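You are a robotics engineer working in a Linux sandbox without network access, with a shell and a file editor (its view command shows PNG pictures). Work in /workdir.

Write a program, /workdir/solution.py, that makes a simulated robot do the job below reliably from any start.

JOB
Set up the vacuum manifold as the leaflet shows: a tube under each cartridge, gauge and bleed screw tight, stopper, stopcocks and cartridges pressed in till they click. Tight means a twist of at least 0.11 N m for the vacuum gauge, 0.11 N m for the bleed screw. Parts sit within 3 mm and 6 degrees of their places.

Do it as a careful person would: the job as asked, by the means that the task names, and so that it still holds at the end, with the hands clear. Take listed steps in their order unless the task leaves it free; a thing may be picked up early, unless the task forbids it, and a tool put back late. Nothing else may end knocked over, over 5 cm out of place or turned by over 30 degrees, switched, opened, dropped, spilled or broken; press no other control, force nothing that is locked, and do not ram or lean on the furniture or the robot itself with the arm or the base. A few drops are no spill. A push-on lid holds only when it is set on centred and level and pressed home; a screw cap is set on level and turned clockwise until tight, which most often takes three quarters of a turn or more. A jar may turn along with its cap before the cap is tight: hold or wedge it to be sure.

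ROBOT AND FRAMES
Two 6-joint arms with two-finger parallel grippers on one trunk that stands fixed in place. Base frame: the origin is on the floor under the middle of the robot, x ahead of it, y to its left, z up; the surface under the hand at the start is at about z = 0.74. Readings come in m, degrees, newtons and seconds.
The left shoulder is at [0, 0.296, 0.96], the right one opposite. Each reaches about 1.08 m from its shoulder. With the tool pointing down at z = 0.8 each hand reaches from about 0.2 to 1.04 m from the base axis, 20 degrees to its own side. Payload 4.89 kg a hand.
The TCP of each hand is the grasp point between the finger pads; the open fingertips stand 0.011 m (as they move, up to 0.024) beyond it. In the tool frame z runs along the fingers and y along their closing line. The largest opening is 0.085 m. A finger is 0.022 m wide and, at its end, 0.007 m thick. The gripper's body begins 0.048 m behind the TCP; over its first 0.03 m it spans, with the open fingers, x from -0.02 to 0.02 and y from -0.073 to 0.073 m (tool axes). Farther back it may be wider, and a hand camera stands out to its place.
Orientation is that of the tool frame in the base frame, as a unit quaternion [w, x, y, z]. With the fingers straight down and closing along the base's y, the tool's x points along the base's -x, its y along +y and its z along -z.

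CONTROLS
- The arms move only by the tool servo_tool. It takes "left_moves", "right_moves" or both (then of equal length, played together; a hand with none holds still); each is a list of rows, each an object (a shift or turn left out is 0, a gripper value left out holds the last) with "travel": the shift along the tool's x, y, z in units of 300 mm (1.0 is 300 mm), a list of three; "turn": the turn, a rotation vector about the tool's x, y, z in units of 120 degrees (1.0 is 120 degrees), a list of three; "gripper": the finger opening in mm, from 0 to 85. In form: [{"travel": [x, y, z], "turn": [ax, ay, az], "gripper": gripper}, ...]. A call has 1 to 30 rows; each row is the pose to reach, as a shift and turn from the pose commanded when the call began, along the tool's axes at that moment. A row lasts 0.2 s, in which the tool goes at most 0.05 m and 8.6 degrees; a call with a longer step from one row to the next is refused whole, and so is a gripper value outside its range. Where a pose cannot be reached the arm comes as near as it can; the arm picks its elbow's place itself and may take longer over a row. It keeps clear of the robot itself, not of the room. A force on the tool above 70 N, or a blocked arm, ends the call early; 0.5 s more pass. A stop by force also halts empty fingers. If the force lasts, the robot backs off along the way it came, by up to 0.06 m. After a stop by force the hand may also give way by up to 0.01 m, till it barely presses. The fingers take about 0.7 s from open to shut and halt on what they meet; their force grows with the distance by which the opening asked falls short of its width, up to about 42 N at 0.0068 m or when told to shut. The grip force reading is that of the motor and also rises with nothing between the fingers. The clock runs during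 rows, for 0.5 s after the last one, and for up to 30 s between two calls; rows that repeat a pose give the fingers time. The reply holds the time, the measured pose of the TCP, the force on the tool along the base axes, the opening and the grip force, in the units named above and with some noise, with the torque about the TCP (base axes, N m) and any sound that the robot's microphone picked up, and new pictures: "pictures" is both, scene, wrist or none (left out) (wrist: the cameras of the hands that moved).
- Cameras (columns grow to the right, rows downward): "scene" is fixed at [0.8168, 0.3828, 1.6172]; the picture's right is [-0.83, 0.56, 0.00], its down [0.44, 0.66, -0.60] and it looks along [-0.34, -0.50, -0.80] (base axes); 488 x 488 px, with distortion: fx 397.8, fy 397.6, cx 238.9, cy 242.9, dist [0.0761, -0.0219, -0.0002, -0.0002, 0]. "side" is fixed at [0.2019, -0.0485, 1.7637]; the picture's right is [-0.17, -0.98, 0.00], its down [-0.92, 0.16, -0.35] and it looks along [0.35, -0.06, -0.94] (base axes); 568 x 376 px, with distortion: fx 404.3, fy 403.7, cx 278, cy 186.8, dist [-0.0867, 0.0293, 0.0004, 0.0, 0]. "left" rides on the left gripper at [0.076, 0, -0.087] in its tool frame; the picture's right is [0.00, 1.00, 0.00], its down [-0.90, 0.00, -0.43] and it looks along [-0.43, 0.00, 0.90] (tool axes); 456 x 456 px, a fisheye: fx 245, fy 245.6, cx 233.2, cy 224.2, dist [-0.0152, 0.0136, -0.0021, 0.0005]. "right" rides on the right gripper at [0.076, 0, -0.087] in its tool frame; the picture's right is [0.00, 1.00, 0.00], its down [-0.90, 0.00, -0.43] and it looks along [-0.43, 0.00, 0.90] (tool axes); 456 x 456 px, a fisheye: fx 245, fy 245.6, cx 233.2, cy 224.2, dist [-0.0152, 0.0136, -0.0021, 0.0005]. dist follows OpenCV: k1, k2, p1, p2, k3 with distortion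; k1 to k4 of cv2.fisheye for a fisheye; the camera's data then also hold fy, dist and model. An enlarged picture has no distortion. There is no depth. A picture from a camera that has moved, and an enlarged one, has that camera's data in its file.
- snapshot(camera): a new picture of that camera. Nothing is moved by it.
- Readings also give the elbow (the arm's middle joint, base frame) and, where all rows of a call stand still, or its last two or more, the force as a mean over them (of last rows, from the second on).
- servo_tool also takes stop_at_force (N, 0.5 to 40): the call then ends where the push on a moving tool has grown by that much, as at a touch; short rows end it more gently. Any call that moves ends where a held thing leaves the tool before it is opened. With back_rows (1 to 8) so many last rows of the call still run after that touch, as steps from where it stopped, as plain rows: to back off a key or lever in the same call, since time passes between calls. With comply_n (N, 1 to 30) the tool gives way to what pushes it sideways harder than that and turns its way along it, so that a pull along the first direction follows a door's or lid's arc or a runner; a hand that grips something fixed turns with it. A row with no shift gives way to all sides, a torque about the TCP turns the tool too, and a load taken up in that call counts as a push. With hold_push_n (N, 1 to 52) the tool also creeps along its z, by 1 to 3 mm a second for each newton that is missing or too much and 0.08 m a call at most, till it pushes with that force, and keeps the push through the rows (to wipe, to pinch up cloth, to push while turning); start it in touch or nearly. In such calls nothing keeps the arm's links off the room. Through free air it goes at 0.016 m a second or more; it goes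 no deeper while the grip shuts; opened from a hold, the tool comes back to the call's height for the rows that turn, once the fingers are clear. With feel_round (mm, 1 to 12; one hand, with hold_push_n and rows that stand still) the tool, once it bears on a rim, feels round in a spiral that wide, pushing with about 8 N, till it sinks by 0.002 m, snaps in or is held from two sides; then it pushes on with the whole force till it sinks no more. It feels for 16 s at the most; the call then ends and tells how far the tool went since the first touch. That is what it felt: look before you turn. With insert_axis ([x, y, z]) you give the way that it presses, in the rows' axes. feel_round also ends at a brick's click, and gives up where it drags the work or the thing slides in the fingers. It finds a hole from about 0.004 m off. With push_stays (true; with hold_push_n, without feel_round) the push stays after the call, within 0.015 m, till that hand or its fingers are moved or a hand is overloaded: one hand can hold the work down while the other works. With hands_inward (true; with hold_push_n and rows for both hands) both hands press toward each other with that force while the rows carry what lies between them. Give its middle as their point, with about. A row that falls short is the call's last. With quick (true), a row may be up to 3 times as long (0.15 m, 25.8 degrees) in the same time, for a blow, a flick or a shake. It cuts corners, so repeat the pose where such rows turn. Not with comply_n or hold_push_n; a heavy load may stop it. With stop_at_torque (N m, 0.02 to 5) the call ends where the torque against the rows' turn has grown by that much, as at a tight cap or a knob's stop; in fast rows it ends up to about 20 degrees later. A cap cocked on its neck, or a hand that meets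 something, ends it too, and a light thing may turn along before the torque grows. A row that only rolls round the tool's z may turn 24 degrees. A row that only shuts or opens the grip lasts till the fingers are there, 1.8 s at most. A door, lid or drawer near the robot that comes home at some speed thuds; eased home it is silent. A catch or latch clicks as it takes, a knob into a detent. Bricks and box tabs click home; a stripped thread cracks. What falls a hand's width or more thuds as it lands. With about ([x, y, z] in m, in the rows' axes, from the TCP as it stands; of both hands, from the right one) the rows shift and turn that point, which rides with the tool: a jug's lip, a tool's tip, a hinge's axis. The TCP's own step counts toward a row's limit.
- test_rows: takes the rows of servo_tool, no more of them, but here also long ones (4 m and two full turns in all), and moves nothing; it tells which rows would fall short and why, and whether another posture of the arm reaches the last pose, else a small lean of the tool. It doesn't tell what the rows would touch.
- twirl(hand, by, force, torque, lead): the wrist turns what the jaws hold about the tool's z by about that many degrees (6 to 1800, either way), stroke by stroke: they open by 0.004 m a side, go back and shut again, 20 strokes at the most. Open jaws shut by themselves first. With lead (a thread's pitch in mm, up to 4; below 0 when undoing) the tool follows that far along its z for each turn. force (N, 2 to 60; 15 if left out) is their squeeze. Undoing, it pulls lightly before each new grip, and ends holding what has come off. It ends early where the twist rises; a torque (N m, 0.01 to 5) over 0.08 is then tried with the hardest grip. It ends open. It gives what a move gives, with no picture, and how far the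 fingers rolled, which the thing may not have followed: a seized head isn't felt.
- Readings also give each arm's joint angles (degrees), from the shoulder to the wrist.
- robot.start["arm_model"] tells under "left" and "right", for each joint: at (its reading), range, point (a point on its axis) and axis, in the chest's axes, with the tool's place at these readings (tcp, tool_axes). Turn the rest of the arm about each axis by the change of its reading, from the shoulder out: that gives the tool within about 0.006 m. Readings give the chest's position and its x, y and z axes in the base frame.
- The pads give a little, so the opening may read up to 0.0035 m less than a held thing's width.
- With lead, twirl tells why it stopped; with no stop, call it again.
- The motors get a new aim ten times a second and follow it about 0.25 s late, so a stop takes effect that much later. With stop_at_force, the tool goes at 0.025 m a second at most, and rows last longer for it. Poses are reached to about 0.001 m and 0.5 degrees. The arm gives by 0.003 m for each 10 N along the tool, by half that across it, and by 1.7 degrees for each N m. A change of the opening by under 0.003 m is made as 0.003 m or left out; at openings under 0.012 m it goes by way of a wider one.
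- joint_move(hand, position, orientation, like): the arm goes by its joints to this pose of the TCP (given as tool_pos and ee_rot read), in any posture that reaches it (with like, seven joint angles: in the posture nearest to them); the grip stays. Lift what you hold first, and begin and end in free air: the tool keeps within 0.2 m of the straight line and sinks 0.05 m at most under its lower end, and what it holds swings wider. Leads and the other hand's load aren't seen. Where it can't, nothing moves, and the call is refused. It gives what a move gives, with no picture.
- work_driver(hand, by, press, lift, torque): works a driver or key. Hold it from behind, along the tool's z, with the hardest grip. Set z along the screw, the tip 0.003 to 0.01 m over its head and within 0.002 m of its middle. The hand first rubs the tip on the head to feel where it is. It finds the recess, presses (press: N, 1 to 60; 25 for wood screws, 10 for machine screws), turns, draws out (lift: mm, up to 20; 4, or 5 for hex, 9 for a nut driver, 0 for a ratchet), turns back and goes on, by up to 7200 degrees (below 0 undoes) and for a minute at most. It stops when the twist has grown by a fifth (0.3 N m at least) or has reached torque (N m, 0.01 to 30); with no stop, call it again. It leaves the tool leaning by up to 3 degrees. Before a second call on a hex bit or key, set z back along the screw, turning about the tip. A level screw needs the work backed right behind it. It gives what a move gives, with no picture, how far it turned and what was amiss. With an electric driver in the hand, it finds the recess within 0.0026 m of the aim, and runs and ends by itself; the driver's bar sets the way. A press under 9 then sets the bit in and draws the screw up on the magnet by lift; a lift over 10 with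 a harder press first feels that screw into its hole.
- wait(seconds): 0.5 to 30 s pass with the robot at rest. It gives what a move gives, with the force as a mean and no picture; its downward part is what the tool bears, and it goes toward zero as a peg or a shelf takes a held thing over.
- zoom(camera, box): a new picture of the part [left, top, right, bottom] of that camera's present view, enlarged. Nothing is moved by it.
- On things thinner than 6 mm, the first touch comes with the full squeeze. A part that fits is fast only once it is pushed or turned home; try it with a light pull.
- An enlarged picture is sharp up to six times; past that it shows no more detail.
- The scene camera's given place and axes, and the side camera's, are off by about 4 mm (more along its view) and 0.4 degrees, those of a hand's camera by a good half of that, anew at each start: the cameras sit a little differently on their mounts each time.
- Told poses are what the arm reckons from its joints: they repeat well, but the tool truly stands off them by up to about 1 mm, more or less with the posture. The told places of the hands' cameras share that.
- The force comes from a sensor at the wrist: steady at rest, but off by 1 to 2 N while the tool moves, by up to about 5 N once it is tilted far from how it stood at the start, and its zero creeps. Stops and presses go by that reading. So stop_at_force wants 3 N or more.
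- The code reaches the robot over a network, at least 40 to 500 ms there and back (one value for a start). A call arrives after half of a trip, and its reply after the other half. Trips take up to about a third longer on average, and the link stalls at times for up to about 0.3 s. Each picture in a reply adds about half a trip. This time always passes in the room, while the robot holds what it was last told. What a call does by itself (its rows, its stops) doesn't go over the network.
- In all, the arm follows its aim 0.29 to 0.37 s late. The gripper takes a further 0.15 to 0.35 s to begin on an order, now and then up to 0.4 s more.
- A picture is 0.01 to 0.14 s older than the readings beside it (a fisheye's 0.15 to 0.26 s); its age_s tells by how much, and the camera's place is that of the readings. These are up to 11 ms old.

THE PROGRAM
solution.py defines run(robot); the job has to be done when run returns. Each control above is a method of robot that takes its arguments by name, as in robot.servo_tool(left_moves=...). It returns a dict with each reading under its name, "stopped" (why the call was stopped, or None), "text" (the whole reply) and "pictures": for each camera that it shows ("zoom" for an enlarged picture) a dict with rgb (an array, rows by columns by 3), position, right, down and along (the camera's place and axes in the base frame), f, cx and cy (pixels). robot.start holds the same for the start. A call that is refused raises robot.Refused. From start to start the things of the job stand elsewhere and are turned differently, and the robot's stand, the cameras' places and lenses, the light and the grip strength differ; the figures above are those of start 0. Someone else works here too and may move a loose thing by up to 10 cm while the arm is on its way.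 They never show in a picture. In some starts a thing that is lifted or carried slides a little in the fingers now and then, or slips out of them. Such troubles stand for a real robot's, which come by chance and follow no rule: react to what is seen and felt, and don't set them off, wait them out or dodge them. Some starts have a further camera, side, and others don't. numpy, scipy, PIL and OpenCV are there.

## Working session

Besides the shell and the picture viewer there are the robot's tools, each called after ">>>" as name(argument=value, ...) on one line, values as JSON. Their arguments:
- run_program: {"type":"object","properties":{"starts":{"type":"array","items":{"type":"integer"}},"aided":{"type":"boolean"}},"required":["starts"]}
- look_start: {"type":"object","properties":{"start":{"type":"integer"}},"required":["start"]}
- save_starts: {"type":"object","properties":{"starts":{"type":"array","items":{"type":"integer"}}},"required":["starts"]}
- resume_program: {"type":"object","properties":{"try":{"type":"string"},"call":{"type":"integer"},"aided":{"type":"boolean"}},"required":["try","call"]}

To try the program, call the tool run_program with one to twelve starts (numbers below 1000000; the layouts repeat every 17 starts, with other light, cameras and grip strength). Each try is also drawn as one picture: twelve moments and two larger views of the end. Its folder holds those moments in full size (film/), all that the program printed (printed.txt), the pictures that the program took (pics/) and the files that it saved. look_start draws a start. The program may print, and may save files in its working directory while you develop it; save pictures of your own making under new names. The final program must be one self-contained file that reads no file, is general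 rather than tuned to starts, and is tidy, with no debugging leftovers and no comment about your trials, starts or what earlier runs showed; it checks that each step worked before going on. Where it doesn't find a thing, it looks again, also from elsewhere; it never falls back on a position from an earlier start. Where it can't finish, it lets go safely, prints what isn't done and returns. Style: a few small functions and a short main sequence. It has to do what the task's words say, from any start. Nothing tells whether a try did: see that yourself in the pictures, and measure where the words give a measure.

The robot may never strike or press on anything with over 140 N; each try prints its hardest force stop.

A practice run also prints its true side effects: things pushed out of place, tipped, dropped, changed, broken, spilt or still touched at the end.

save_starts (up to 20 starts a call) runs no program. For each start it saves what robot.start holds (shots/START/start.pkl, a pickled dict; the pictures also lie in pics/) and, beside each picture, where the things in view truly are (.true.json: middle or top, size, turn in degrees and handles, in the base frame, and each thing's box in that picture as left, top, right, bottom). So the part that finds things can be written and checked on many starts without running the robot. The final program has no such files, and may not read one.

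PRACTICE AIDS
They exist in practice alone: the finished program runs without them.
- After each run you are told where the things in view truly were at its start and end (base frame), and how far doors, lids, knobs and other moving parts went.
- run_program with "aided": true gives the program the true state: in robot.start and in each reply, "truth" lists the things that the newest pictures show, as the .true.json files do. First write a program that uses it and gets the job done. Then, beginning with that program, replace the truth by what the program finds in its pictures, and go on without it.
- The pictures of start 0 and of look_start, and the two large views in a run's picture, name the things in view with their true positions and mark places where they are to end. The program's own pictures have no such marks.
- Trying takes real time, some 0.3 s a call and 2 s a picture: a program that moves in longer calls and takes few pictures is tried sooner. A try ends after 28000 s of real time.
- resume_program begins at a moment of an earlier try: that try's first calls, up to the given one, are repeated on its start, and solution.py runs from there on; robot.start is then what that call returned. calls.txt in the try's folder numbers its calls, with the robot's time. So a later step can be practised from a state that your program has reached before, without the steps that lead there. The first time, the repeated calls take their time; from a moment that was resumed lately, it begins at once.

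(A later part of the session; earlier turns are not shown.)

```bash
cd /workdir && cat src/a_geom.py src/b_arm.py
```

```text
"""Sets up the vacuum manifold: rack, tubes, lid, gauge, bleed screw, stopper, stopcocks, cartridges.

Lengths are in mm, angles in degrees, poses are 4 x 4 matrices in the base frame. Everything is
found with the hand cameras. A part that lies on its side is picked up by one hand and passed to
the other, which takes it from its top end and puts it in.
"""
import functools
import itertools
from collections import namedtuple

import cv2
import numpy as np
from scipy import fft, ndimage
from scipy.spatial.transform import Rotation

X, Y, Z = np.eye(3)
inv = np.linalg.inv
norm = np.linalg.norm


class Trouble(Exception):
    """A step did not work."""


# ---------------------------------------------------------------- poses and solids

def pose(rotation=np.eye(3), position=(0, 0, 0)):
    result = np.eye(4)
    result[:3, :3], result[:3, 3] = rotation, position
    return result


def shift(x=0, y=0, z=0):
    return pose(position=(x, y, z))


def turn(axis, degrees):
    return pose(Rotation.from_rotvec(np.multiply(axis, degrees), degrees=True).as_matrix())


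def flat(x, y, z, yaw):
    return shift(x, y, z) @ turn(Z, yaw)


def yaw_of(frame):
    return np.degrees(np.arctan2(frame[1, 0], frame[0, 0]))


def angle_between(a, b):
    return np.degrees(Rotation.from_matrix(a[:3, :3].T @ b[:3, :3]).magnitude())


def apply(frame, points):
    return np.asarray(points, float) @ np.swapaxes(frame[..., :3, :3], -1, -2) + frame[..., None, :3, 3]


def spot(frame, x=0, y=0, z=0):
    return frame[:3, :3] @ (x, y, z) + frame[:3, 3]


def unit(vectors):
    return vectors / np.maximum(norm(vectors, axis=-1, keepdims=True), 1e-9)


def tilt_of(frame):
    return np.degrees(np.arccos(np.clip(frame[2, 2], -1, 1)))


def apart(a, b):
    return norm(a[:3, 3] - b[:3, 3])


def frame_along(z, x_hint, position=(0, 0, 0)):
    """The pose with this z axis whose x axis is nearest to the hint."""
    z = unit(np.asarray(z, float))
    y = unit(np.cross(z, np.add(x_hint, (1e-6, 2e-6, 0))))
    return pose(np.column_stack([np.cross(y, z), y, z]), position)


DOWN = turn(Y, 180)


class Solid:
    """A box, or a cylinder along its z, given by its middle and half sizes."""

    def __init__(self, frame, half, is_round=False):
        self.frame, self.half, self.is_round = frame, np.array(half, float), is_round

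    def at(self, frame):
        return Solid(frame @ self.frame, self.half, self.is_round)

    def distance(self, points):
        local = np.abs((points - self.frame[:3, 3]) @ self.frame[:3, :3])
        if self.is_round:
            over = np.stack([np.hypot(local[..., 0], local[..., 1]), local[..., 2]], -1) - self.half[1:]
        else:
            over = local - self.half
        return norm(np.maximum(over, 0), axis=-1) + np.minimum(over.max(-1), 0)


@functools.cache
def surface(half, is_round):
    """Points spread over a cylinder's side or along a box's edges."""
    x, y, z = (np.linspace(-h, h, int(np.clip(h // 8, 1, 4)) * 2 + 1) for h in half)
    if is_round:
        ring = np.radians(np.arange(0, 360, 30))
        return np.array([(half[0] * np.cos(a), half[0] * np.sin(a), h) for a in ring for h in z])
    return np.array([p for p in itertools.product(x, y, z) if np.isclose(np.abs(p), half).sum() > 1])


def box(x, y, z):
    spans = np.array([x, y, z], float)
    return Solid(shift(*spans.mean(1)), np.abs(spans[:, 1] - spans[:, 0]) / 2)


def cylinder(radius, low, high, x=0):
    return Solid(shift(x, 0, (low + high) / 2), (radius, radius, (high - low) / 2), True)


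def placed(solids, frame):
    return [solid.at(frame) for solid in solids]


def skin(solids):
    return np.vstack([apply(solid.frame, surface(tuple(solid.half), solid.is_round)) for solid in solids])


def clearance(points, solids, radii=0, reach=70):
    """The least distance from points (or balls) to the solids, up to reach."""
    points = np.asarray(points)
    cloud = points.reshape(-1, 3)
    low, high = cloud.min(0), cloud.max(0)
    least = reach
    for solid in solids:
        if solid.distance((low + high) / 2) - norm(high - low) / 2 - np.max(radii) < least:
            least = min(least, (solid.distance(points) - radii).min())
    return least


# ---------------------------------------------------------------- the arms

UPPER_ARM, FOREARM, SIDESTEP, WRIST, TOOL = 425, 392, 134, 100, 242
JOINT_RANGE = np.array([(-110, 110), (-60, 100), (14, 148), (-40, 235), (22, 158), (-170, 170)])
CAMERA = shift(76, 0, -87) @ turn(Y, -25.5) @ turn(Z, 90)


def fingertip(gap):
    """How far the fingertips stand beyond the TCP at this opening."""
    return np.sqrt(57.15 ** 2 - (gap / 2 - 5.5) ** 2) - 32.9


@functools.cache
def gripper(gap):
    """The gripper's solids in the tool frame; the two pads come first."""
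    tip, y = fingertip(gap), gap / 2
    fingers = [((-11, 11), (y, y + 6.8), (tip - 37, tip)),
               ((-8, 8), (y + 6.8, y + 13), (tip - 37, tip - 6)),
               ((-20, 20), (y + 4, y + 16), (tip - 62, tip - 37)),
               ((-14, 14), (y + 16, y / 2 + 45), (-58, tip - 44)),
               ((-20, 20), (0, 66 + gap / 12), (-97, -58))]
    return ([box(x, np.multiply(side, ys), z) for x, ys, z in fingers for side in (1, -1)]
            + [box((-20, 20), (-25, 25), (-58, -46)), cylinder(40, -200, -97),
               box((-55, -31), (-20, 20), (-116, -78)), box((36, 97), (-17, 17), (-120, -83))])


class Chain:
    """The kinematics of one arm, elbow up. side is 1 for the right arm and -1 for the left."""

    def __init__(self, side, base):
        self.side, self.base = side, np.array(base, float)

    def joints(self, tool):
        """The joint angles for a tool pose, or None where it is out of range."""
        axis = tool[:3, 2]
        wrist = tool[:3, 3] - TOOL * axis - self.base
        radius = np.hypot(wrist[0], wrist[1])
        if radius < SIDESTEP + 60:
            return None
        swing = np.arctan2(wrist[1], wrist[0]) - self.side * np.arcsin(SIDESTEP / radius)
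        out = np.array([np.cos(swing), np.sin(swing), 0])
        lean = np.arctan2(axis @ out, axis[2]) - np.pi / 2
        link = np.sin(lean) * out + np.cos(lean) * Z
        ahead, up = (wrist - WRIST * link) @ out, (wrist - WRIST * link)[2]
        cosine = (ahead ** 2 + up ** 2 - UPPER_ARM ** 2 - FOREARM ** 2) / (2 * UPPER_ARM * FOREARM)
        if abs(cosine) > 1:
            return None
        elbow = np.arccos(cosine)
        lift = np.arctan2(ahead, up) - np.arctan2(FOREARM * np.sin(elbow), UPPER_ARM + FOREARM * cosine)
        angles = np.degrees([
            self.side * swing, lift, elbow, (lift + elbow - lean + np.pi) % (2 * np.pi) - np.pi / 2,
            np.arccos(np.clip(self.side * axis @ np.cross(Z, out), -1, 1)),
            np.arctan2(self.side * tool[:3, 1] @ link, -tool[:3, 0] @ link)])
        return angles

    def reaches(self, tool):
        angles = self.joints(tool)
        return angles is not None and bool(np.all((angles > JOINT_RANGE[:, 0]) & (angles < JOINT_RANGE[:, 1])))

    def shape(self, angles):
        """The tool pose at these joint angles, and the arm as balls (middles and radii)."""
        swing, lift, elbow, pitch, bend, roll = np.radians(angles)
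        out = np.array([np.cos(swing), self.side * np.sin(swing), 0])
        inward = self.side * np.cross(Z, out)
        lean = lift + elbow - pitch + np.pi / 2
        upper, fore, link, square = (np.sin(a) * out + np.cos(a) * Z
                                     for a in (lift, lift + elbow, lean, lean + np.pi / 2))
        axis = np.cos(bend) * inward + np.sin(bend) * square
        x = -np.cos(roll) * link - self.side * np.sin(roll) * np.cross(axis, link)
        knee = self.base + UPPER_ARM * upper
        end = knee + FOREARM * fore
        wrist = end + SIDESTEP * inward + WRIST * link
        rods = [(self.base + 138 * inward, knee + 138 * inward, 6, 60),
                (knee + 25 * inward, knee + 150 * inward, 3, 60),
                (knee + 7 * inward, end + 7 * inward, 8, 42),
                (end - 13 * inward, end + 127 * inward, 4, 42),
                (end + SIDESTEP * inward - 15 * link, wrist + 10 * link, 3, 42),
                (wrist - 20 * axis, wrist + 60 * axis, 3, 42)]
        middles = np.vstack([np.linspace(a, b, count) for a, b, count, _ in rods])
        radii = np.concatenate([np.full(count, radius) for _, _, count, radius in rods])
        return pose(np.column_stack([x, np.cross(axis, x), axis]), wrist + TOOL * axis), middles, radii


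class Hand:
    """One arm with its gripper and camera."""

    def __init__(self, robot, name):
        self.robot, self.name = robot, name
        base = np.add(robot.start["chest position"], robot.start["arm_model"][name]["point"][0]) * 1000
        self.chain = Chain(1 if name == "right" else -1, base)
        self.lens = robot.start["pictures"][name]
        self.mount_error = np.eye(4)
        self.thing, self.held, self.other = None, None, None
        self.read(robot.start)

    @property
    def load(self):
        return placed(self.thing.solids, self.held) if self.thing else []

    def read(self, reply):
        w, x, y, z = reply[self.name + "_ee_rot"]
        self.tool = pose(Rotation.from_quat([x, y, z, w]).as_matrix(),
                         np.multiply(reply[self.name + "_tool_pos"], 1000))
        self.gap = reply[self.name + "_finger_gap"] * 1000
        self.force = np.array(reply[self.name + "_contact_force"])
        self.torque = np.array(reply[self.name + "_torque"])

    def call(self, control, **arguments):
        reply = getattr(self.robot, control)(**arguments)
        self.read(reply)
        self.other.read(reply)
        trace(self, control, arguments, reply)  # DEV
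        return reply

    def servo(self, tools, gap=None, **options):
        """Sends the tool through these poses, one a row."""
        rows = []
        for tool in tools:
            step = inv(self.tool) @ tool
            rows.append({"travel": (step[:3, 3] / 300).tolist(),
                         "turn": (Rotation.from_matrix(step[:3, :3]).as_rotvec(degrees=True) / 120).tolist()})
            if gap is not None:
                rows[-1]["gripper"] = float(np.clip(gap, 0, 85))
        return self.call("servo_tool", **{self.name + "_moves": rows}, **options)

    def line(self, goal, step=25, rest=2, **options):
        """Moves straight to the goal and rests there for some rows."""
        change = inv(self.tool) @ goal
        spin = Rotation.from_matrix(change[:3, :3]).as_rotvec(degrees=True)
        count = int(min(30 - rest, max(norm(change[:3, 3]) / step, norm(spin) / 7) + 1))
        tools = [self.tool @ shift(*change[:3, 3] * k) @ turn(spin, k) for k in np.linspace(0, 1, count + 1)[1:]]
        return self.servo(tools + [goal] * rest, **options)

    def settle(self, goal, tolerance=0.25):
        """Moves straight to the goal and takes out what error remains."""
        for _ in range(3):
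            if norm(self.tool[:3, 3] - goal[:3, 3]) < tolerance and angle_between(self.tool, goal) < 0.3:
                return
            self.line(goal)

    def grip(self, gap):
        self.servo([self.tool] * 2, gap=gap)
        return self.gap

    def wait(self, seconds=0.5):
        return self.call("wait", seconds=seconds)

    def body(self):
        """The arm, its gripper and its load as solids."""
        _, middles, radii = self.chain.shape(self.chain.joints(self.tool))
        return ([Solid(shift(*m), (r, r, r), True) for m, r in zip(middles, radii)]
                + placed(gripper(round(self.gap)) + self.load, self.tool))

    def room_along(self, path, solids, gap=None):
        """The least clearance of the arm, gripper and load over a list of joint angles."""
        tools, middles, radii = map(np.array, zip(*map(self.chain.shape, path)))
        points = apply(tools, skin(gripper(round(self.gap if gap is None else gap)) + self.load))
        own = norm(points[:, ::7, None] - middles[:, None, :17], axis=-1) - radii[:, None, :17]
        return min(clearance(points, solids), clearance(middles, solids, radii), own.min() - 10)

    def route(self, goal, solids):
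        """Joint angles in short steps that lead to the goal clear of the solids, or None."""
        start, end = self.chain.joints(self.tool), self.chain.joints(goal)
        needed = min(20, self.room_along([start], solids) - 1, self.room_along([end], solids) - 1)
        for stops in self.detours(goal):
            if all(map(self.chain.reaches, stops)):
                corners = [start, *map(self.chain.joints, stops), end]
                path = np.vstack([self.steps(a, b) for a, b in zip(corners, corners[1:])])
                if self.room_along(path, solids) >= needed:
                    return path
        return None

    def detours(self, goal):
        yield []
        top = max(self.tool[2, 3], goal[2, 3])
        for height in (top, top + 50, top + 110):
            over = [shift(z=height - end[2, 3]) @ end for end in (self.tool, goal)]
            yield from ([over[0]], [over[1]], over)
        chance = np.random.default_rng(0)
        for _ in range(150):
            yield [shift(*chance.uniform((-150, -100, 0), (30, 100, 200))) @ end for end in (self.tool, goal)]

    def steps(self, start, end):
        tools = [self.chain.shape(angles)[0] for angles in np.linspace(start, end, 9)]
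        count = 8 * max(max(norm(a[:3, 3] - b[:3, 3]) / 44, angle_between(a, b) / 7.6)
                        for a, b in zip(tools, tools[1:]))
        return np.linspace(start, end, int(count) + 2)[1:]

    def travel(self, goal, solids, gap=None):
        """Moves through free air to the goal, round the solids and the other arm."""
        path = self.route(goal, solids + self.other.body()) if self.chain.reaches(goal) else None
        if path is None:
            raise Trouble(f"the {self.name} arm has no free way")
        tools = [self.chain.shape(angles)[0] for angles in path] + [goal] * 2
        for piece in np.array_split(tools, -(-len(tools) // 24)):
            if self.servo(piece, gap)["stopped"]:
                raise Trouble(f"the {self.name} arm was stopped on its way")
        if norm(self.tool[:3, 3] - goal[:3, 3]) > 10:
            raise Trouble(f"the {self.name} arm fell short")

    def look(self, point, width):
        """An enlarged picture that spans about this width around a point."""
        local = spot(inv(self.tool @ CAMERA), *point)
        off_axis = np.arctan2(norm(local[:2]), local[2])
        middle = (self.lens["cx"], self.lens["cy"]) + self.lens["f"] * off_axis * unit(local[:2])
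        half = max(38, self.lens["f"] * np.arctan(width / 2 / norm(local)))
        middle = np.clip(middle, half, np.array(self.lens["rgb"].shape[1::-1]) - half)
        corners = [int(round(v)) for v in (*(middle - half), *(middle + half))]
        return View(self.robot.zoom(camera=self.name, box=corners)["pictures"]["zoom"], self)
```

```bash
cd /workdir && cat src/c_see.py src/d_models.py
```

```text
# ---------------------------------------------------------------- pictures and edge fitting

HUES = {"red": 0, "yellow": 45, "green": 135, "blue": 222, "purple": 272}


class View:
    """An enlarged picture with the true place of its camera."""

    def __init__(self, picture, hand):
        axes = np.column_stack([picture[name] for name in ("right", "down", "along")])
        self.told = pose(Rotation.from_matrix(axes).as_matrix(), np.multiply(picture["position"], 1000))
        self.hand, self.tool = hand, hand.tool
        self.hand_solids = placed(gripper(round(hand.gap)), hand.tool)[:10]
        self.focal, self.middle = picture["f"], np.array([picture["cx"], picture["cy"]])
        self.rgb = cv2.GaussianBlur(picture["rgb"].astype(np.float32), (0, 0), 0.8)
        self.size = np.array(self.rgb.shape[1::-1])
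        keep(self, picture)  # DEV

    @property
    def frame(self):
        return self.told @ self.hand.mount_error

    @property
    def eye(self):
        return self.frame[:3, 3]

    def project(self, points):
        local = (points - self.eye) @ self.frame[:3, :3]
        return self.middle + self.focal * local[..., :2] / np.maximum(local[..., 2:], 1)

    def rays(self, pixels):
        slopes = (np.reshape(pixels, (-1, 2)) - self.middle) / self.focal
        return unit(np.column_stack([slopes, np.ones(len(slopes))]) @ self.frame[:3, :3].T)

    def on_level(self, pixels, height):
        rays = self.rays(pixels)
        return self.eye + rays * ((height - self.eye[2]) / np.minimum(rays[:, 2:], -1e-3))

    def shows(self, points, margin=2):
        pixels = self.project(points)
        return np.all((pixels >= margin) & (pixels < self.size - 1 - margin), axis=-1)

    def sample(self, image, points):
        pixels = self.project(points).astype(np.float32)
        return cv2.remap(image, pixels[..., 0], pixels[..., 1], cv2.INTER_LINEAR, borderMode=cv2.BORDER_REPLICATE)

    def paints(self):
        """For each paint, how surely each pixel has it. White and black are told by the surroundings."""
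        balanced = self.rgb / np.median(self.rgb[::4, ::4], axis=(0, 1))
        hue = cv2.cvtColor(balanced, cv2.COLOR_RGB2HSV)[..., 0]
        vivid = np.clip((np.ptp(balanced, axis=2) / (balanced.max(2) + 0.15) - 0.27) / 0.14, 0, 1)
        maps = {name: vivid * (np.abs((hue - middle + 180) % 360 - 180) < 25) for name, middle in HUES.items()}
        grey = np.log(balanced.mean(2) + 0.1)
        window = int(np.clip(self.focal / 36, 9, 41))
        grey -= cv2.resize(ndimage.median_filter(grey[4::8, 4::8], window), grey.shape[::-1])
        maps["white"] = np.clip(grey / 0.22, 0, 1) * (1 - vivid)
        maps["black"] = np.clip(-grey / 0.5, 0, 1) * (1 - vivid)
        return maps

    def covered(self, points, solids):
        """Which of the points lie behind these solids."""
        to_eye = self.eye - points
        samples = points[:, None] + unit(to_eye)[:, None] * np.geomspace(1.5, 110, 30)[:, None]
        hidden = np.zeros(len(points), bool)
        for solid in solids:
            hidden |= (solid.distance(samples) < -0.25).any(1)
        return hidden


# An edge is a row of point, tangent and contrast: 1 where the left side, seen from above, is the
# brighter one, -1 where it is the darker one, 0 where it may be either.

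def circle(x, y, z, radius, contrast, count=24):
    angles = np.arange(count) * 2 * np.pi / count
    cos, sin, one = np.cos(angles), np.sin(angles), np.ones(count)
    return np.column_stack([x + radius * cos, y + radius * sin, z * one, -sin, cos, 0 * one, contrast * one])


def segment(start, end, contrast, spacing=5):
    length = norm(np.subtract(end, start))
    count = max(2, int(length / spacing))
    points = np.add(start, np.outer((np.arange(count) + 0.5) / count, np.subtract(end, start)))
    return np.column_stack([points, np.tile([*np.subtract(end, start) / length, contrast], (count, 1))])


def rectangle(x, y, z, contrast, spacing=5):
    corners = [(x[0], y[0], z), (x[1], y[0], z), (x[1], y[1], z), (x[0], y[1], z)]
    return np.vstack([segment(a, b, contrast, spacing) for a, b in zip(corners, corners[1:] + corners[:1])])


def measure_edges(view, edges, frame, span, hiders=()):
    """Looks across each edge for its place: points, normals, offsets and strengths (0 to 1)."""
    points, tangents = apply(frame, edges[:, :3]), edges[:, 3:6] @ frame[:3, :3].T
    seen = view.shows(points)
    seen[seen] = ~view.covered(points[seen], [*hiders, *view.hand_solids])
    points, tangents, contrast = points[seen], tangents[seen], edges[seen, 6:]
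    if not len(points):
        return points, points, np.zeros(0), np.zeros(0)
    normals = unit(np.cross(points - view.eye, tangents))
    pixel = norm(frame[:3, 3] - view.eye) / view.focal
    reach = max(span, 1.5 * pixel)
    step = max(0.5 * pixel, reach / 12)
    offsets = np.arange(-int(reach / step) - 4, int(reach / step) + 5) * step
    profiles = view.sample(view.rgb, points[:, None] + normals[:, None] * offsets[:, None])
    slopes = ndimage.gaussian_filter1d(profiles, 1.2, axis=1, order=1) * max(1, 1.3 * pixel / step)
    rise = np.sqrt((slopes ** 2).mean(2)) * ((contrast == 0) | (contrast * slopes.sum(2) < 0))
    peaks = (rise >= np.roll(rise, 1, 1)) & (rise >= np.roll(rise, -1, 1)) & (np.abs(offsets) <= reach)
    strength = peaks * rise / (rise + 0.025 * (profiles.mean(2) + 25))
    best = np.clip(np.argmax(strength * (1 - 0.4 * (offsets / reach) ** 2), axis=1), 1, len(offsets) - 2)
    rows = np.arange(len(points))
    left, top, right = (rise[rows, best + k] for k in (-1, 0, 1))
    fine = np.clip((right - left) / np.maximum(2 * (2 * top - left - right), 1e-9), -0.5, 0.5)
    return points, normals, offsets[best] + fine * step, strength[rows, best]


def robust_solve(matrix, offsets, strengths, scale, stiffness, pull=0):
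    solution = np.zeros(matrix.shape[1])
    for width in (2 * scale, scale, scale, scale / 2):
        weighted = matrix.T * (strengths / (1 + ((offsets - matrix @ solution) / width) ** 2)) ** 2
        solution = np.linalg.solve(weighted @ matrix + np.diag(stiffness), weighted @ offsets + pull)
    return solution


def motion_rows(frame, points, normals):
    """How far each edge moves for a small shift (mm) and turn (degrees) of the frame in its own axes."""
    arms, normals = apply(inv(frame), points), normals @ frame[:3, :3]
    return np.column_stack([normals, np.radians(np.cross(arms, normals))])


def nudged(frame, step):
    return frame @ shift(*step[:3]) @ turn(step[3:], 1)


# How far a pose may be off, in mm along its axes and degrees about them.
UPRIGHT, ON_LEVEL, ANY_WAY = (9, 9, 5, 0, 0, 20), (9, 9, 0, 0, 0, 20), (9, 9, 9, 20, 20, 30)


def fit(views, model, frame, slack, spans=(4, 2.5, 1.5, 0.8, 0.5), hiders=(), axes=None):
    """Moves a model till its edges lie on those of the pictures. Gives its pose and a score of 0 to 1."""
    axes = frame if axes is None else axes
    offset = inv(axes) @ frame
    stiffness, moved = (0.4 / np.maximum(slack, 1e-4)) ** 2, np.zeros(6)
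    for span in spans:
        found = [measure_edges(view, model.edges(view, frame), frame, span, hiders) for view in views]
        points, normals, offsets, strengths = (np.concatenate(column) for column in zip(*found))
        if len(points) < 12:
            return frame, 0
        matrix = motion_rows(axes, points, normals)
        step = robust_solve(matrix, offsets, strengths, max(span / 2, 0.3), stiffness, -stiffness * moved)
        axes, moved = nudged(axes, step), moved + step
        frame = axes @ offset
    pixel = max(norm(frame[:3, 3] - view.eye) / view.focal for view in views)
    return frame, np.mean(strengths / (1 + ((offsets - matrix @ step) / max(0.3, 0.8 * pixel)) ** 4))


def search(view, model, level, yaws, cell=1.5):
    """The best places of a model's marks on their level, from a picture laid flat."""
    height = level + model.marks[0, 2]
    corners = view.on_level(np.array([(0, 0), (1, 0), (0, 1), (1, 1)]) * view.size, height)[:, :2]
    low = np.maximum(corners.min(0), view.eye[:2] - 400)
    shape = [fft.next_fast_len(int(n)) for n in (np.minimum(corners.max(0), view.eye[:2] + 400) - low) / cell + 1]
    grid = np.dstack([*(np.indices(shape) * cell + low[:, None, None]), np.full(shape, height)])
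    flatten = cv2.GaussianBlur(np.log(view.sample(view.rgb, grid) + 25).mean(2), (0, 0), 0.7)
    slope = np.gradient(flatten, axis=0) + 1j * np.gradient(flatten, axis=1)
    field = fft.fft2(slope / (np.abs(slope) + 0.04) * view.shows(grid, 4))
    found = []
    for yaw in yaws:
        spin = np.exp(1j * np.radians(yaw))
        places, normals = (model.marks[:, 0:2] @ (1, 1j) * spin / cell, model.marks[:, 3:5] @ (1j, -1) * spin)
        stamp = np.zeros(shape, np.complex64)
        np.add.at(stamp, (np.rint(places.real).astype(int) % shape[0], np.rint(places.imag).astype(int) % shape[1]),
                  normals * model.marks[:, 6])
        scores = fft.ifft2(field * fft.fft2(stamp).conj()).real / len(places)
        peak = np.unravel_index(scores.argmax(), shape)
        found.append((scores.max(), flat(*(low + np.multiply(peak, cell)), level, yaw)))
    return [frame for _, frame in sorted(found, key=lambda item: -item[0])]


# ---------------------------------------------------------------- the things
# Large things have x along their row of holes (gauge end first), y away from the printed numbers
# and their origin in the middle of their underside. Small parts have z along their axis and their
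# origin at the tip of their stem.

PORTS = np.arange(-70, 71, 28)
TUBE_SEATS = np.arange(-76, 77, 38)
BOSS = 119
RIM = 97
ROUND = range(0, 360, 15)

# A grasp is the tool's pose in a thing's frame, the width gripped and the opening to come with.
Grasp = namedtuple("Grasp", "pose width opening")


def from_above(tip, width, opening, yaws=ROUND, leans=(0,)):
    """Grasps with the fingertips at this point; at yaw 0 they close along the thing's y."""
    return [Grasp(flat(*tip, yaw) @ DOWN @ turn(Y, lean) @ shift(z=-fingertip(width)), width, opening)
            for lean in leans for yaw in yaws]


class Pads:
    """The edges of a hand's own finger pads, by which its camera is calibrated."""

    def edges(self, view, frame):
        tip, lines = fingertip(view.hand.gap), []
        for side in (1, -1):
            y = side * view.hand.gap / 2
            lines += [segment((11, y + 1.75 * side, tip - 35), (11, y + 1.75 * side, tip - 4), -side, 1),
                      segment((11, y + 6.85 * side, tip - 35), (11, y + 6.85 * side, tip - 4), side, 1),
                      segment((10.4, y + 0.5 * side, tip - 1), (10.4, y + 6 * side, tip - 1), side, 0.4),
                      segment((-11, y, tip - 28), (-11, y, tip - 5), side, 1),
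                      segment((-7, y, tip), (7, y, tip), side, 1)]
        return np.vstack(lines)


class Fixture:
    """A large thing.

    marks are edges on one level, to search by. slab (half length, half width, low, high, contrast)
    is a block whose outline shows. glances are the points to look at for an exact measure.
    """

    def __init__(self, name, solids, marks, more=(), slab=None, glass=(), glances=(), tops=(), seat=None):
        self.name, self.opaque, self.solids = name, solids, [*solids, *glass]
        self.marks, self.more, self.slab = np.vstack(marks), more, slab
        self.glances, self.tops, self.seat = glances, tops, seat
        self.middle = np.array([0, 0, self.marks[0, 2]])

    def edges(self, view, frame):
        lines = [self.marks, *self.more]
        if self.slab:
            x, y, low, high, contrast = self.slab
            corners = np.array([(-x, -y), (x, -y), (x, y), (-x, y)])
            eye = spot(inv(frame), *view.eye)[:2]
            for a, b in zip(corners, np.roll(corners, -1, 0)):
                z = low if (eye - a) @ (a + b) > 0 else high
                lines.append(segment((*a, z), (*b, z), contrast, min(5, norm(b - a) / 30)))
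        lines = np.vstack(lines)
        return lines[~view.covered(apply(frame, lines[:, :3]), placed(self.opaque, frame))]


def tube_row(seats):
    """The tube stand with tubes in these seats."""
    return Fixture("tube stand", [box((-99, 99), (-25, 25), (0, 32))],
                   [circle(x, 0, 79, 8, 1) for x in seats] + [circle(x, 0, 79, 6.9, -1, 12) for x in seats])


TANK = Fixture(
    "tank", [box((-149, 149), (-50, 50), (0, 4))],
    [rectangle((-135.7, -95.3), (-48.8, -38.8), 4, 1, 1.5), rectangle((-149, 149), (-50, 50), 4, -1, 8)],
    slab=(149, 50, 0.3, 3.7, -1), glances=[(-105, -45, 4), (105, -45, 4)],
    glass=[box((-143.5, 143.5), (-36.5, 36.5), (4, 9)), box((143.5, 170), (-7, 7), (10, 40))]
    + [box((-143.5, 143.5), (32.5 * side, 36.5 * side), (9, RIM)) for side in (1, -1)]
    + [box((139.5 * side, 143.5 * side), (-36.5, 36.5), (9, RIM)) for side in (1, -1)])
RACK = Fixture(
    "rack", [box((-98, 98), (-14, 14), (0, 45)), box((-138, 138), (-14, 14), (0, 4)),
             box((-104, -98), (-31, 31), (0, 76)), box((98, 104), (-31, 31), (0, 76))],
    [circle(x, 0, 45, 8.5, -1) for x in PORTS]
    + [segment((-90 * side, -13.9 * side, 45), (90 * side, -13.9 * side, 45), 1, 8) for side in (1, -1)],
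    [rectangle((x - 3, x + 3), (-31, 31), 75.8, 0, 4) for x in (-101, 101)]
    + [segment((-90, y, 0.2), (90, y, 0.2), 0, 6) for y in (-13.9, 13.9)],
    glances=[(-70, 0, 45), (70, 0, 45)], seat=shift(z=9),
    tops=from_above((-101, 0, 53), 6, 26, (90,), (0, 15, -15)) + from_above((101, 0, 53), 6, 26, (90,), (0, 15, -15)))
LID = Fixture(
    "lid", [box((-145, 145), (-38, 38), (6, 13.5)), box((-139, 139), (-32, 32), (0, 6)),
            box((-88, 88), (-13, 13), (13.5, 29.8)), cylinder(10, 13.5, 25.8, -BOSS), cylinder(10, 13.5, 25.8, BOSS)],
    [circle(x, 0, 30, 10.9, -1, 32) for x in PORTS[:5]] + [circle(x, 0, 30, 4.35, 1, 8) for x in PORTS[:5]],
    [circle(PORTS[5], 0, 28.9, 2.3, -1, 12)] + [circle(x, 0, 25.7, 9.9, 0, 20) for x in (-BOSS, BOSS)],
    slab=(145, 38, 6.3, 13.2, 0), glances=[(-45, 0, 30), (45, 0, 30)], seat=shift(z=91),
    tops=from_above((0, 0, 16.5), 26, 46, (0, 180), (0, 15, -15)))
PLATE = Fixture(
    "parts plate", [box((-96, 96), (-68, 68), (0, 12))],
    [circle(x, y, 12, 3, -1, 10) for x in np.arange(-2, 3) * 39.2 for y in (47, 0)]
    + [circle(-78.4, -47, 12, 3, -1, 10), circle(0, -47, 12, 5.5, -1, 12), circle(78.4, -47, 12, 5.5, -1, 12)])


def surroundings(plate):
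    """The walls, the window sill, the leaflets and the other kit, which stand round the parts plate."""
    leaflets = [box((0, 10), y, (0, 312)).at(shift(x) @ turn(Y, 30.5))
                for x, y in ((134, (-271, 149)), (119, (730, 1150)))]
    return placed([box((-900, 700), (-400, -278), (0, 1500)), box((350, 700), (-400, 1600), (0, 1500)),
                   box((272, 400), (191, 1600), (160, 208)), box((-95, 100), (612, 760), (0, 65)),
                   box((-190, 100), (815, 1200), (0, 130)), *leaflets], shift(*plate[:3, 3]))


class Part:
    """A small part made of sections (radius, low, high, paint) and perhaps a fin.

    seat is its place on the lid or in the rack. tops are the grasps by which it is put there; holds
    are the stretches (low, high, width) by which it can be picked up from the side.
    """

    def __init__(self, name, sections, seat, tops, holds, fin=None, more=()):
        self.name, self.sections, self.seat, self.tops, self.holds, self.fin = name, sections, seat, tops, holds, fin
        self.solids = self.opaque = [cylinder(*section[:3]) for section in sections] + [fin] * bool(fin)
        self.paints = [section[3] for section in sections] + [sections[-1][3]] * bool(fin)
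        self.length = sections[-1][2]
        self.middle = np.array([0, 0, self.length / 2])
        self.glances = [self.middle]
        self.rims = np.vstack([*more, *(circle(0, 0, z, radius - 0.2, 0, int(4 * radius + 8))
                                        for radius, low, high, _ in sections for z in (low + 0.15, high - 0.15))])

    def edges(self, view, frame):
        eye = spot(inv(frame), *view.eye)
        lines = [self.rims]
        for radius, low, high, _ in self.sections:
            spread = np.arccos(min(1, radius / np.hypot(eye[0], eye[1])))
            for angle in np.arctan2(eye[1], eye[0]) + np.array([spread, -spread]):
                x, y = radius * np.cos(angle), radius * np.sin(angle)
                if high - low > 3 and spread > 0.5:
                    lines.append(segment((x, y, low + 1), (x, y, high - 1), 0, 1.2))
        if self.fin:
            (x, _, z), (dx, dy, dz) = self.fin.frame[:3, 3], self.fin.half - 0.2
            for y in (-dy, dy):
                corners = [(x - dx, y, z - dz), (x + dx, y, z - dz), (x + dx, y, z + dz), (x - dx, y, z + dz)]
                lines += [segment(a, b, 0, 1) for a, b in zip(corners, corners[1:])]
        lines = np.vstack(lines)
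        return lines[~view.covered(apply(frame, lines[:, :3]), placed(self.solids, frame))]


STEM = (2.15, 0, 9)
TUBES = [Part(f"tube {number}", [(6, 0, 3, "glass"), (8, 3, 52, "glass"), (8, 52, 68, "white"), (8.1, 68, 75, "glass")],
              shift(x, 0, 4.5), from_above((0, 0, 55), 16, 30) + from_above((0, 0, 64), 16, 30), [(4, 74, 16)],
              more=[circle(0, 0, 75, 6.9, -1, 32)])
         for number, x in enumerate(PORTS[:5], 1)]
GAUGE = Part("gauge", [(4.5, 0, 10, "yellow"), (7.5, 10, 19, "yellow"), (20, 19, 39.5, "steel"), (18.3, 39.5, 40, "white")],
             shift(-BOSS, 0, 16), from_above((0, 0, 24), 40, 56) + from_above((0, 0, 31), 40, 56),
             [(10, 19, 15), (19, 40, 40)])
BLEED = Part("bleed screw", [(4.5, 0, 10, "yellow"), (7.5, 10, 16, "yellow"), (13.5, 16, 30, "yellow")],
             shift(BOSS, 0, 16), from_above((0, 0, 18), 27, 42) + from_above((0, 0, 23), 27, 42),
             [(0, 10, 9), (10, 16, 15), (16, 30, 27)])
STOPPER = Part("stopper", [(*STEM, "black"), (6.5, 9, 26, "black")], shift(PORTS[5], 0, 21),
               from_above((0, 0, 14), 13, 25) + from_above((0, 0, 19), 13, 25), [(0, 9, 4.3), (9, 26, 13)])
STOPCOCKS = [Part(f"{colour} stopcock", [(*STEM, "white"), (6.5, 9, 35, colour)], flat(x, 0, 21, -90),
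                  from_above((3.5, 0, 17), 20, 32, (90, -90)) + from_above((0, 0, 29), 13, 25),
                  [(0, 9, 4.3), (9, 35, 13)], box((6, 13.5), (-2, 2), (12, 28)))
             for colour, x in zip(HUES, PORTS)]
CARTRIDGES = [Part(f"{colour} cartridge", [(*STEM, "white"), (7.75, 9, 27, "white"), (7.75, 27, 68.5, colour),
                                           (7.75, 68.5, 71, "white"), (10.5, 71, 73, "white")],
                   shift(x, 0, 47), from_above((0, 0, 31.5), 15.5, 31), [(9, 68, 15.5), (0, 9, 4.3)])
              for colour, x in zip(HUES, PORTS)]
FITTINGS = [GAUGE, BLEED, STOPPER, *STOPCOCKS, *CARTRIDGES]
```

```bash
cd /workdir && cat src/e_find.py t_parts.py dev.py build.py devhooks.py; cat exp/e6.py
```

```text
# ---------------------------------------------------------------- finding things in a picture

LOOSE = (3, 3, 2.5, 12, 12, 15)
BLOBS = {"white": (16, 350, 2500), "black": (6, 70, 700)}


def middle_of(thing, frame):
    return spot(frame, *thing.middle)


def sight_fixture(view, fixture, level):
    """The score and pose of a large thing in a picture."""
    best = 0, None
    for guess in search(view, fixture, level, range(0, 360, 4))[:3]:
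        if view.shows(apply(guess, fixture.marks[:, :3])).mean() > 0.8:
            frame, score = fit([view], fixture, guess, ON_LEVEL, (5, 4, 2.5))
            frame, score = fit([view], fixture, frame, UPRIGHT, (2.5, 1.5, 1))
            best = max(best, (score, frame), key=lambda item: item[0])
    return best


def blobs(view, paint, solids):
    """The points where patches of this paint lie on the solids."""
    least_width, least_area, most_area = BLOBS.get(paint, (3, 25, 4000))
    count, labels, _, _ = cv2.connectedComponentsWithStats(np.uint8(view.paints[paint] > 0.55))
    depth = cv2.distanceTransform(np.uint8(labels > 0), cv2.DIST_L2, 3)
    points = []
    for label in np.unique(labels[depth > 1.5]):
        patch = labels == label
        ray, point = view.rays(np.argwhere(patch).mean(0)[::-1])[0], view.eye
        for _ in range(25):
            point = point + ray * clearance([point], solids, reach=100)
        pixel = norm(point - view.eye) / view.focal
        if 2 * depth[patch].max() * pixel > least_width and least_area < patch.sum() * pixel ** 2 < most_area:
            points.append(point)
    return points


@functools.cache
def attitudes(finned):
    """The ways a part may stand, lie or lean, each with a bonus for being likely."""
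    ways = [(turn(Z, yaw) @ turn(Y, tilt), 0.03) for tilt in (0, 180) for yaw in range(0, 360, 30 if finned else 360)]
    ways += [(turn(Z, yaw) @ turn(Y, 89) @ turn(Z, roll), 0.03)
             for yaw in range(0, 360, 10) for roll in ((70, -70) if finned else (0,))]
    return ways + [(turn(Z, yaw) @ turn(Y, tilt) @ turn(Z, roll), 0) for tilt in (25, 50, 70, 110, 130)
                   for yaw in range(0, 360, 20) for roll in ((90, 180, -90) if finned else (0,))]


def paint_template(outlines, paints, wanted):
    """A filter that answers with 1 to a part that shows just these outlines, and its top left corner."""
    corner = np.floor(np.vstack(outlines).min(0)).astype(int) - 3
    labels = np.zeros((np.vstack(outlines).max(0) - corner + 4).astype(int)[::-1], np.uint8)
    for outline, paint in zip(outlines, paints):
        hull = cv2.convexHull(np.int32((outline - corner) * 8))
        cv2.fillConvexPoly(labels, hull, wanted.index(paint) + 1 if paint in wanted else 0, shift=3)
    layers, total = [], 1e-9
    for index, paint in enumerate(wanted, 1):
        inside = np.float32(labels == index)
        ring = cv2.dilate(inside, np.ones((3, 3), np.uint8), iterations=2) - inside
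        weight = np.sqrt(inside.sum()) * (0.6 if paint == "white" else 1)
        layers.append(weight * (inside / (inside.sum() + 1e-6) - 0.7 * ring / (ring.sum() + 1e-6)))
        total += weight
    return np.float32(np.dstack(layers) / max(total, 8)), corner


def sight_part(view, part, point, reach=12, cell=1.25):
    """The score and pose of a small part that rests near this point."""
    wanted = sorted(set(part.paints) & set(view.paints))
    centre, scale = view.project(point), norm(point - view.eye) / view.focal / cell
    half = int((reach + 0.8 * part.length + 15) / cell)
    maps = cv2.GaussianBlur(np.dstack([view.paints[paint] for paint in wanted]), (0, 0), 0.4 / scale)
    maps = cv2.warpAffine(maps, np.column_stack([np.eye(2) * scale, half - scale * centre]), (2 * half, 2 * half))
    shells = [skin([solid]) - part.middle for solid in part.solids]
    guesses = []
    for spin, bonus in attitudes(bool(part.fin)):
        turned = [apply(spin, shell) for shell in shells]
        height = point[2] - min(shell[:, 2].min() for shell in turned)
        middle = view.on_level(centre, height)[0]
        order = np.argsort([-norm(middle + shell.mean(0) - view.eye) for shell in turned])
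        outlines = [(view.project(middle + turned[i]) - centre) * scale + half for i in order]
        template, corner = paint_template(outlines, [part.paints[i] for i in order], wanted)
        _, match, _, place = cv2.minMaxLoc(cv2.matchTemplate(maps, template, cv2.TM_CCORR))
        guesses.append((match + bonus, view.on_level(centre + (place - corner) / scale, height)[0], spin))
    guesses.sort(key=lambda guess: -guess[0])
    found = []
    for match, middle, spin in guesses:
        if match < max(0.3, guesses[0][0] - 0.15) or len(found) == 4:
            break
        if all(spin[:3, 2] @ other[:3, 2] < 0.9 or part.fin and spin[:3, 0] @ other[:3, 0] < 0.5 for *_, other in found):
            frame, score = fit([view], part, shift(*middle) @ spin @ shift(*-part.middle), LOOSE,
                               (3, 2, 1.2, 0.8), axes=shift(*middle))
            found.append(((match + score) / 2, frame, spin))
            note('    guess', part.name, match, score, brief(frame))  # DEV
    return max(found, key=lambda item: item[0], default=(0, None))[:2]
from dev import *
import dev
paths=sys.argv[1:]
table=[box((0,1500),(-900,900),(600,740))]
ims=[]
for p in paths:
    v=loadview(p); v.hand_solids=[]; t0=time.time()
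    res=[]
    for paint in [*HUES,'white','black']:
        for pt in blobs(v,paint,table):
            best=[]
            for part in FITTINGS:
                if paint in part.paints and (paint!='white' or part is GAUGE):
                    sc,f=sight_part(v,part,pt); best.append((sc,part,f))
            best.sort(key=lambda b:-b[0])
            if best[0][0]>0: print(paint,pt[:2].round(),' | '.join('%s %.2f'%(b[1].name,b[0]) for b in best[:2]),brief(best[0][2])); res.append(best[0])
    print(p,'%.1fs'%(time.time()-t0))
    ims.append(draw(v,[(b[1],b[2],(255,0,255) if b[0]>.55 else (0,0,255)) for b in res],2,.7))
sheet('v/a.png',ims,2)
import glob,json,pickle,time,sys
import numpy as np, cv2
from mont import mont
np.set_printoptions(precision=2,suppress=True,linewidth=170)
def keep(*a): pass
def trace(*a): pass
def note(*a): pass
for f in sorted(glob.glob('/workdir/src/[a-y]_*.py')): exec(compile(open(f).read(),f,'exec'))
class FakeHand:
    def __init__(s): s.mount_error=np.eye(4); s.tool=np.eye(4); s.gap=85; s.load=[]
def loadview(path,hand=None):
    path=path.replace('.png','').replace('.json','')
    c=json.load(open(path+'.json')); c['rgb']=cv2.imread(path+'.png')[:,:,::-1].copy()
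    v=View(c,hand or FakeHand()); v.tool=v.told@inv(CAMERA); v.raw=c['rgb']; return v
def draw(v,items,scale=1.0,gamma=0.7):
    im=np.ascontiguousarray((255*(v.raw[:,:,::-1]/255.)**gamma).astype(np.uint8))
    im=cv2.resize(im,None,fx=scale,fy=scale,interpolation=cv2.INTER_CUBIC)
    for model,T,*col in items:
        for u in v.project(apply(T,model.edges(v,T)[:,:3])):
            u=(u+.5)*scale-.5
            if np.abs(u).max()<5000: cv2.circle(im,(int(u[0]*16),int(u[1]*16)),12,col[0] if col else (255,0,255),-1,cv2.LINE_AA,4)
    return im
def truth(s):
    out={}
    for f in glob.glob(f'/workdir/shots/{s%17}/pics/*.true.json'):
        for t in json.load(open(f))['things']: out[(t['name'],tuple(t['centre']))]=t
    return list(out.values())
def runviews(run):
    """views of a try, with the tool, gap and mount error they were taken with"""
    out=[]; f=open(run+'/views.pkl','rb'); files=sorted(glob.glob(run+'/pics/*_zoom.png'),key=lambda p:int(p.split('/')[-1].split('_')[0])); recs=[]
    while True:
        try: recs.append(pickle.load(f))
        except EOFError: break
    files=files[-len(recs):] if len(files)>len(recs) else files
    for r,p in zip(recs,files):
        h=FakeHand(); h.name=r['hand']; h.mount_error=r['mount']; h.gap=r['gap']
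        v=loadview(p,h); v.tool=r['tool']; v.gap=r['gap']; v.n=r['n']; v.other=r['other']; v.path=p; h.tool=v.tool
        assert np.abs(v.told-r['told']).max()<0.2,(p,r['n'])
        out.append(v)
    return out
def sheet(path,ims,cols):
    h,w=ims[0].shape[:2]; rows=-(-len(ims)//cols); out=np.zeros((rows*h,cols*w,3),np.uint8)
    for i,im in enumerate(ims): out[i//cols*h:i//cols*h+h,i%cols*w:i%cols*w+w]=im
    cv2.imwrite(path,out)
def brief(T):
    return '(%.1f %.1f %.1f yaw %.1f tilt %.1f)'%(*T[:3,3],yaw_of(T),np.degrees(np.arccos(np.clip(T[2,2],-1,1))))
"""python3 build.py [final | exp/file.py | -] [state.pkl]"""
import glob,sys,base64,re
what=sys.argv[1] if len(sys.argv)>1 else '-'
files=sorted(glob.glob('/workdir/src/[a-z]_*.py'))
text='\n\n\n'.join(open(f).read().strip('\n') for f in files)+'\n'
if what=='final':
    text=''.join(l for l in text.splitlines(True) if not l.rstrip().endswith('# DEV'))
else:
    text+='\n\n'+open('/workdir/devhooks.py').read()
    if len(sys.argv)>2: text+='\nSTATE=%r\n'%base64.b64encode(open(sys.argv[2],'rb').read())
    if what!='-': text+='\n\n'+open(what).read()
open('/workdir/solution.py','w').write(text)
print(len(text.splitlines()),'lines')
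import pickle, base64, time, traceback, re
np.set_printoptions(precision=2, suppress=True, linewidth=200)
STATE=None
_S={'t':0,'n':0,'pic':0}
def _log(s):
    with open('log.txt','a') as f: f.write(s+'\n')
def note(*a):
    _log('## '+' '.join(('%.2f'%x if isinstance(x,float) else str(x)) for x in a))
def brief(T):
    return '(%.1f %.1f %.1f yaw %.1f tilt %.1f)'%(*T[:3,3],yaw_of(T),np.degrees(np.arccos(np.clip(T[2,2],-1,1))))
def trace(hand,control,args,reply):
    _S['n']+=1; _S['t']=reply['time_s']
    a={k:(len(v) if k.endswith('_moves') else v) for k,v in args.items()}
    extra=[l for l in reply['text'].split('\n') if not re.match(r'(time_s|left_|right_|chest|left joints allow|right joints allow)',l) and l.strip()]
    _log('%d %.1fs %s %s %s -> %s gap %.1f F%s T%s %s %s'%(_S['n'],reply['time_s'],hand.name[0],control[:5],' '.join('%s=%s'%(k.replace('left_','').replace('right_',''),v) for k,v in a.items()),brief(hand.tool),hand.gap,hand.force.round(1),hand.torque.round(2),reply['stopped'] or '',' | '.join(extra)[:400]))
def keep(view,picture):
    _S['n']+=1; _S['pic']+=1; view.number=_S['n']
    _log('%d zoom %s f=%.0f'%(_S['n'],view.hand.name[0],view.focal))
    with open('views.pkl','ab') as f: pickle.dump(dict(n=_S['n'],hand=view.hand.name,tool=view.tool,gap=view.hand.gap,mount=view.hand.mount_error,told=view.told,other=(view.hand.other.tool,view.hand.other.gap)),f)
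def run(robot):
    L,R=Hand(robot,'left'),Hand(robot,'right'); L.other,R.other=R,L
    T={t['name']:t for t in robot.start['truth']}
    pickle.dump(robot.start['truth'],open('truth.pkl','wb'))
    at=lambda n:flat(*np.multiply(T[n]['centre'][:2],1000),740,T[n]['yaw'])
    tank=at('manifold tank')@shift(-10); rack=at('collection rack'); lid=at('manifold lid')
    tubes=[np.multiply(t['centre'],1000) for t in robot.start['truth'] if 'tube' in t['name']]
    room=surroundings(flat(636,-307,740,0))+[box((-150,150),(-50,50),(0,100)).at(tank),box((0,1500),(-900,900),(600,740))]
    park={L:shift(430,330,1050)@DOWN,R:shift(430,-330,1050)@DOWN}
    for h in (L,R):
        h.travel(park[h],room,gap=50); h.wait(.5)
        v=h.look(spot(h.tool,0,0,5),80); v.hand_solids=[]
        f,sc=fit([v],Pads(),h.tool,(9,9,9,0,0,0),(4,3,2,1.2,.8,.5,.4))
        h.mount_error=shift(*v.told[:3,:3].T@(h.tool[:3,3]-f[:3,3])); note('mount',h.mount_error[:3,3],sc)
        h.grip(85)
    def see(h,p,d,spin,dist,w):
        g=shift(*p)@frame_along(d,-X)@turn(Z,spin)@turn(Y,10)@shift(-76+dist*np.sin(np.radians(10)),0,87-dist*np.cos(np.radians(10)))
        try: h.travel(g,room); h.wait(.5); h.look(p,w)
        except Trouble as e: note(e)
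    for d in ((0,0,-1),(.5,0,-1),(-.3,0,-1),(0,-.5,-1),(1,0,-1)): see(L,spot(tank,0,0,50),d,0,340,340)
    for d in ((0,0,-1),(.6,0,-1),(0,-.6,-1)): see(L,spot(tank,-125,0,80),d,0,220,140)
    see(L,spot(lid,-125,0,5),(1,-.3,-.6),0,300,100)
    # rack by its gauge-end plate
    g=RACK.tops[0]
    for g in RACK.tops[:2]:
        if L.chain.reaches(rack@g.pose) and (rack@g.pose)[0,0]<0: break
    L.travel(rack@g.pose@shift(z=-60),room,gap=26); L.wait(.5)
    rack,sc=fit([L.look(spot(rack,0,0,45),220)],RACK,rack,UPRIGHT); note('rack',brief(rack),sc)
    L.line(rack@g.pose@shift(z=-30)); L.line(rack@g.pose,step=5,stop_at_force=8); L.grip(0); L.wait(.5)
    L.line(shift(z=130)@L.tool,step=15); L.wait(1)
    held=inv(g.pose); v=L.look(spot(L.tool@held,0,0,45),220)
    f,sc=fit([v],RACK,L.tool@held,ANY_WAY); note('held',brief(f),sc,(inv(L.tool@held)@f)[:3,3]); held=inv(L.tool)@f
    L.line(tank@shift(z=112)@inv(held)); L.wait(1); v=L.look(spot(L.tool@held,0,0,45),220)
    f,sc=fit([v],RACK,L.tool@held,ANY_WAY); note('held',brief(f),sc,(inv(L.tool@held)@f)[:3,3]); held=inv(L.tool)@f
    L.settle(tank@shift(z=112)@inv(held))
    L.line(tank@shift(z=20)@inv(held),step=5,stop_at_force=6); L.line(tank@shift(z=0)@inv(held),step=1.5,stop_at_force=5); L.wait(.5)
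    note('rack down',brief(inv(tank)@L.tool@held)); L.grip(22); L.line(shift(z=70)@L.tool)
    see(L,spot(tank,0,0,52),(0,0,-1),0,260,300)
    rack,sc=fit([L.look(spot(tank,0,0,52),200)],RACK,tank@RACK_SEAT,UPRIGHT); note('rack in tank',brief(inv(tank)@rack),sc)
    # a tube
    t=shift(*tubes[0][:2],744)
    L.travel(t@shift(z=60+60)@DOWN@shift(z=-24),room,gap=30); L.wait(.5); L.look(spot(t,z=60),90)
    L.line(t@shift(z=55)@DOWN@shift(z=-24),step=5,stop_at_force=8); L.grip(0); L.line(shift(z=130)@L.tool,step=15); L.wait(.5); L.look(spot(L.tool,z=40),90)
    see(R,spot(L.tool,z=50),(0.2,1,-.3),0,260,110)
    R.travel(park[R],room)
    g=rack@shift(PORTS[0],0,0)@shift(z=55)@turn(Z,0)@DOWN@shift(z=-24)
    L.line(shift(z=130)@g); L.line(shift(z=55)@g,step=5,stop_at_force=6); L.settle(shift(z=55)@g); L.look(spot(rack,PORTS[0],0,45),70)
    L.line(g,step=2,stop_at_force=5); L.wait(.5); note('tube foot',spot(inv(rack),*spot(L.tool,z=24+55)))
    L.grip(24); L.line(shift(z=70)@L.tool); L.look(spot(rack,PORTS[0],0,60),120)
    # lid
    g=LID.tops[0]
    L.travel(lid@g.pose@shift(z=-60),room,gap=46); L.wait(.5)
    lid,sc=fit([L.look(spot(lid,0,0,30),160)],LID,lid,UPRIGHT); note('lid',brief(lid),sc)
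    L.line(lid@g.pose@shift(z=-25)); L.line(lid@g.pose,step=4,stop_at_force=8); L.grip(0); L.wait(.5)
    L.line(shift(z=115)@L.tool,step=15); L.wait(1); held=inv(g.pose)
    f,sc=fit([L.look(spot(L.tool@held,-30,0,30),130)],LID,L.tool@held,ANY_WAY); note('held',brief(f),sc,(inv(L.tool@held)@f)[:3,3]); held=inv(L.tool)@f
    see(R,spot(f,120,0,0),(0.5,1,-.05),0,260,110); R.travel(park[R],room)
    L.line(tank@shift(0,-140,115)@inv(held)); L.wait(.5); L.look(spot(tank,0,0,40),340)
    L.line(tank@shift(z=112)@inv(held)); L.settle(tank@shift(z=112)@inv(held))
    L.line(tank@shift(z=85)@inv(held),step=1.5,stop_at_force=6); L.wait(.5); note('lid down',brief(inv(tank)@L.tool@held))
    L.servo([L.tool]*10,hold_push_n=25); L.wait(.5); note('lid pressed',brief(inv(tank)@L.tool@held))
    L.grip(46); L.line(shift(z=70)@L.tool)
    see(L,spot(tank,-125,0,97),(1,-.5,-.5),0,260,120); see(L,spot(tank,0,0,97),(0,0,-1),0,300,320)
    L.travel(park[L],room)
    for p in ((430,-400),(700,-400),(700,-130),(430,-130)): see(R,np.array([*p,740.]),(0.1,-.15,-1),0,400,440)
```

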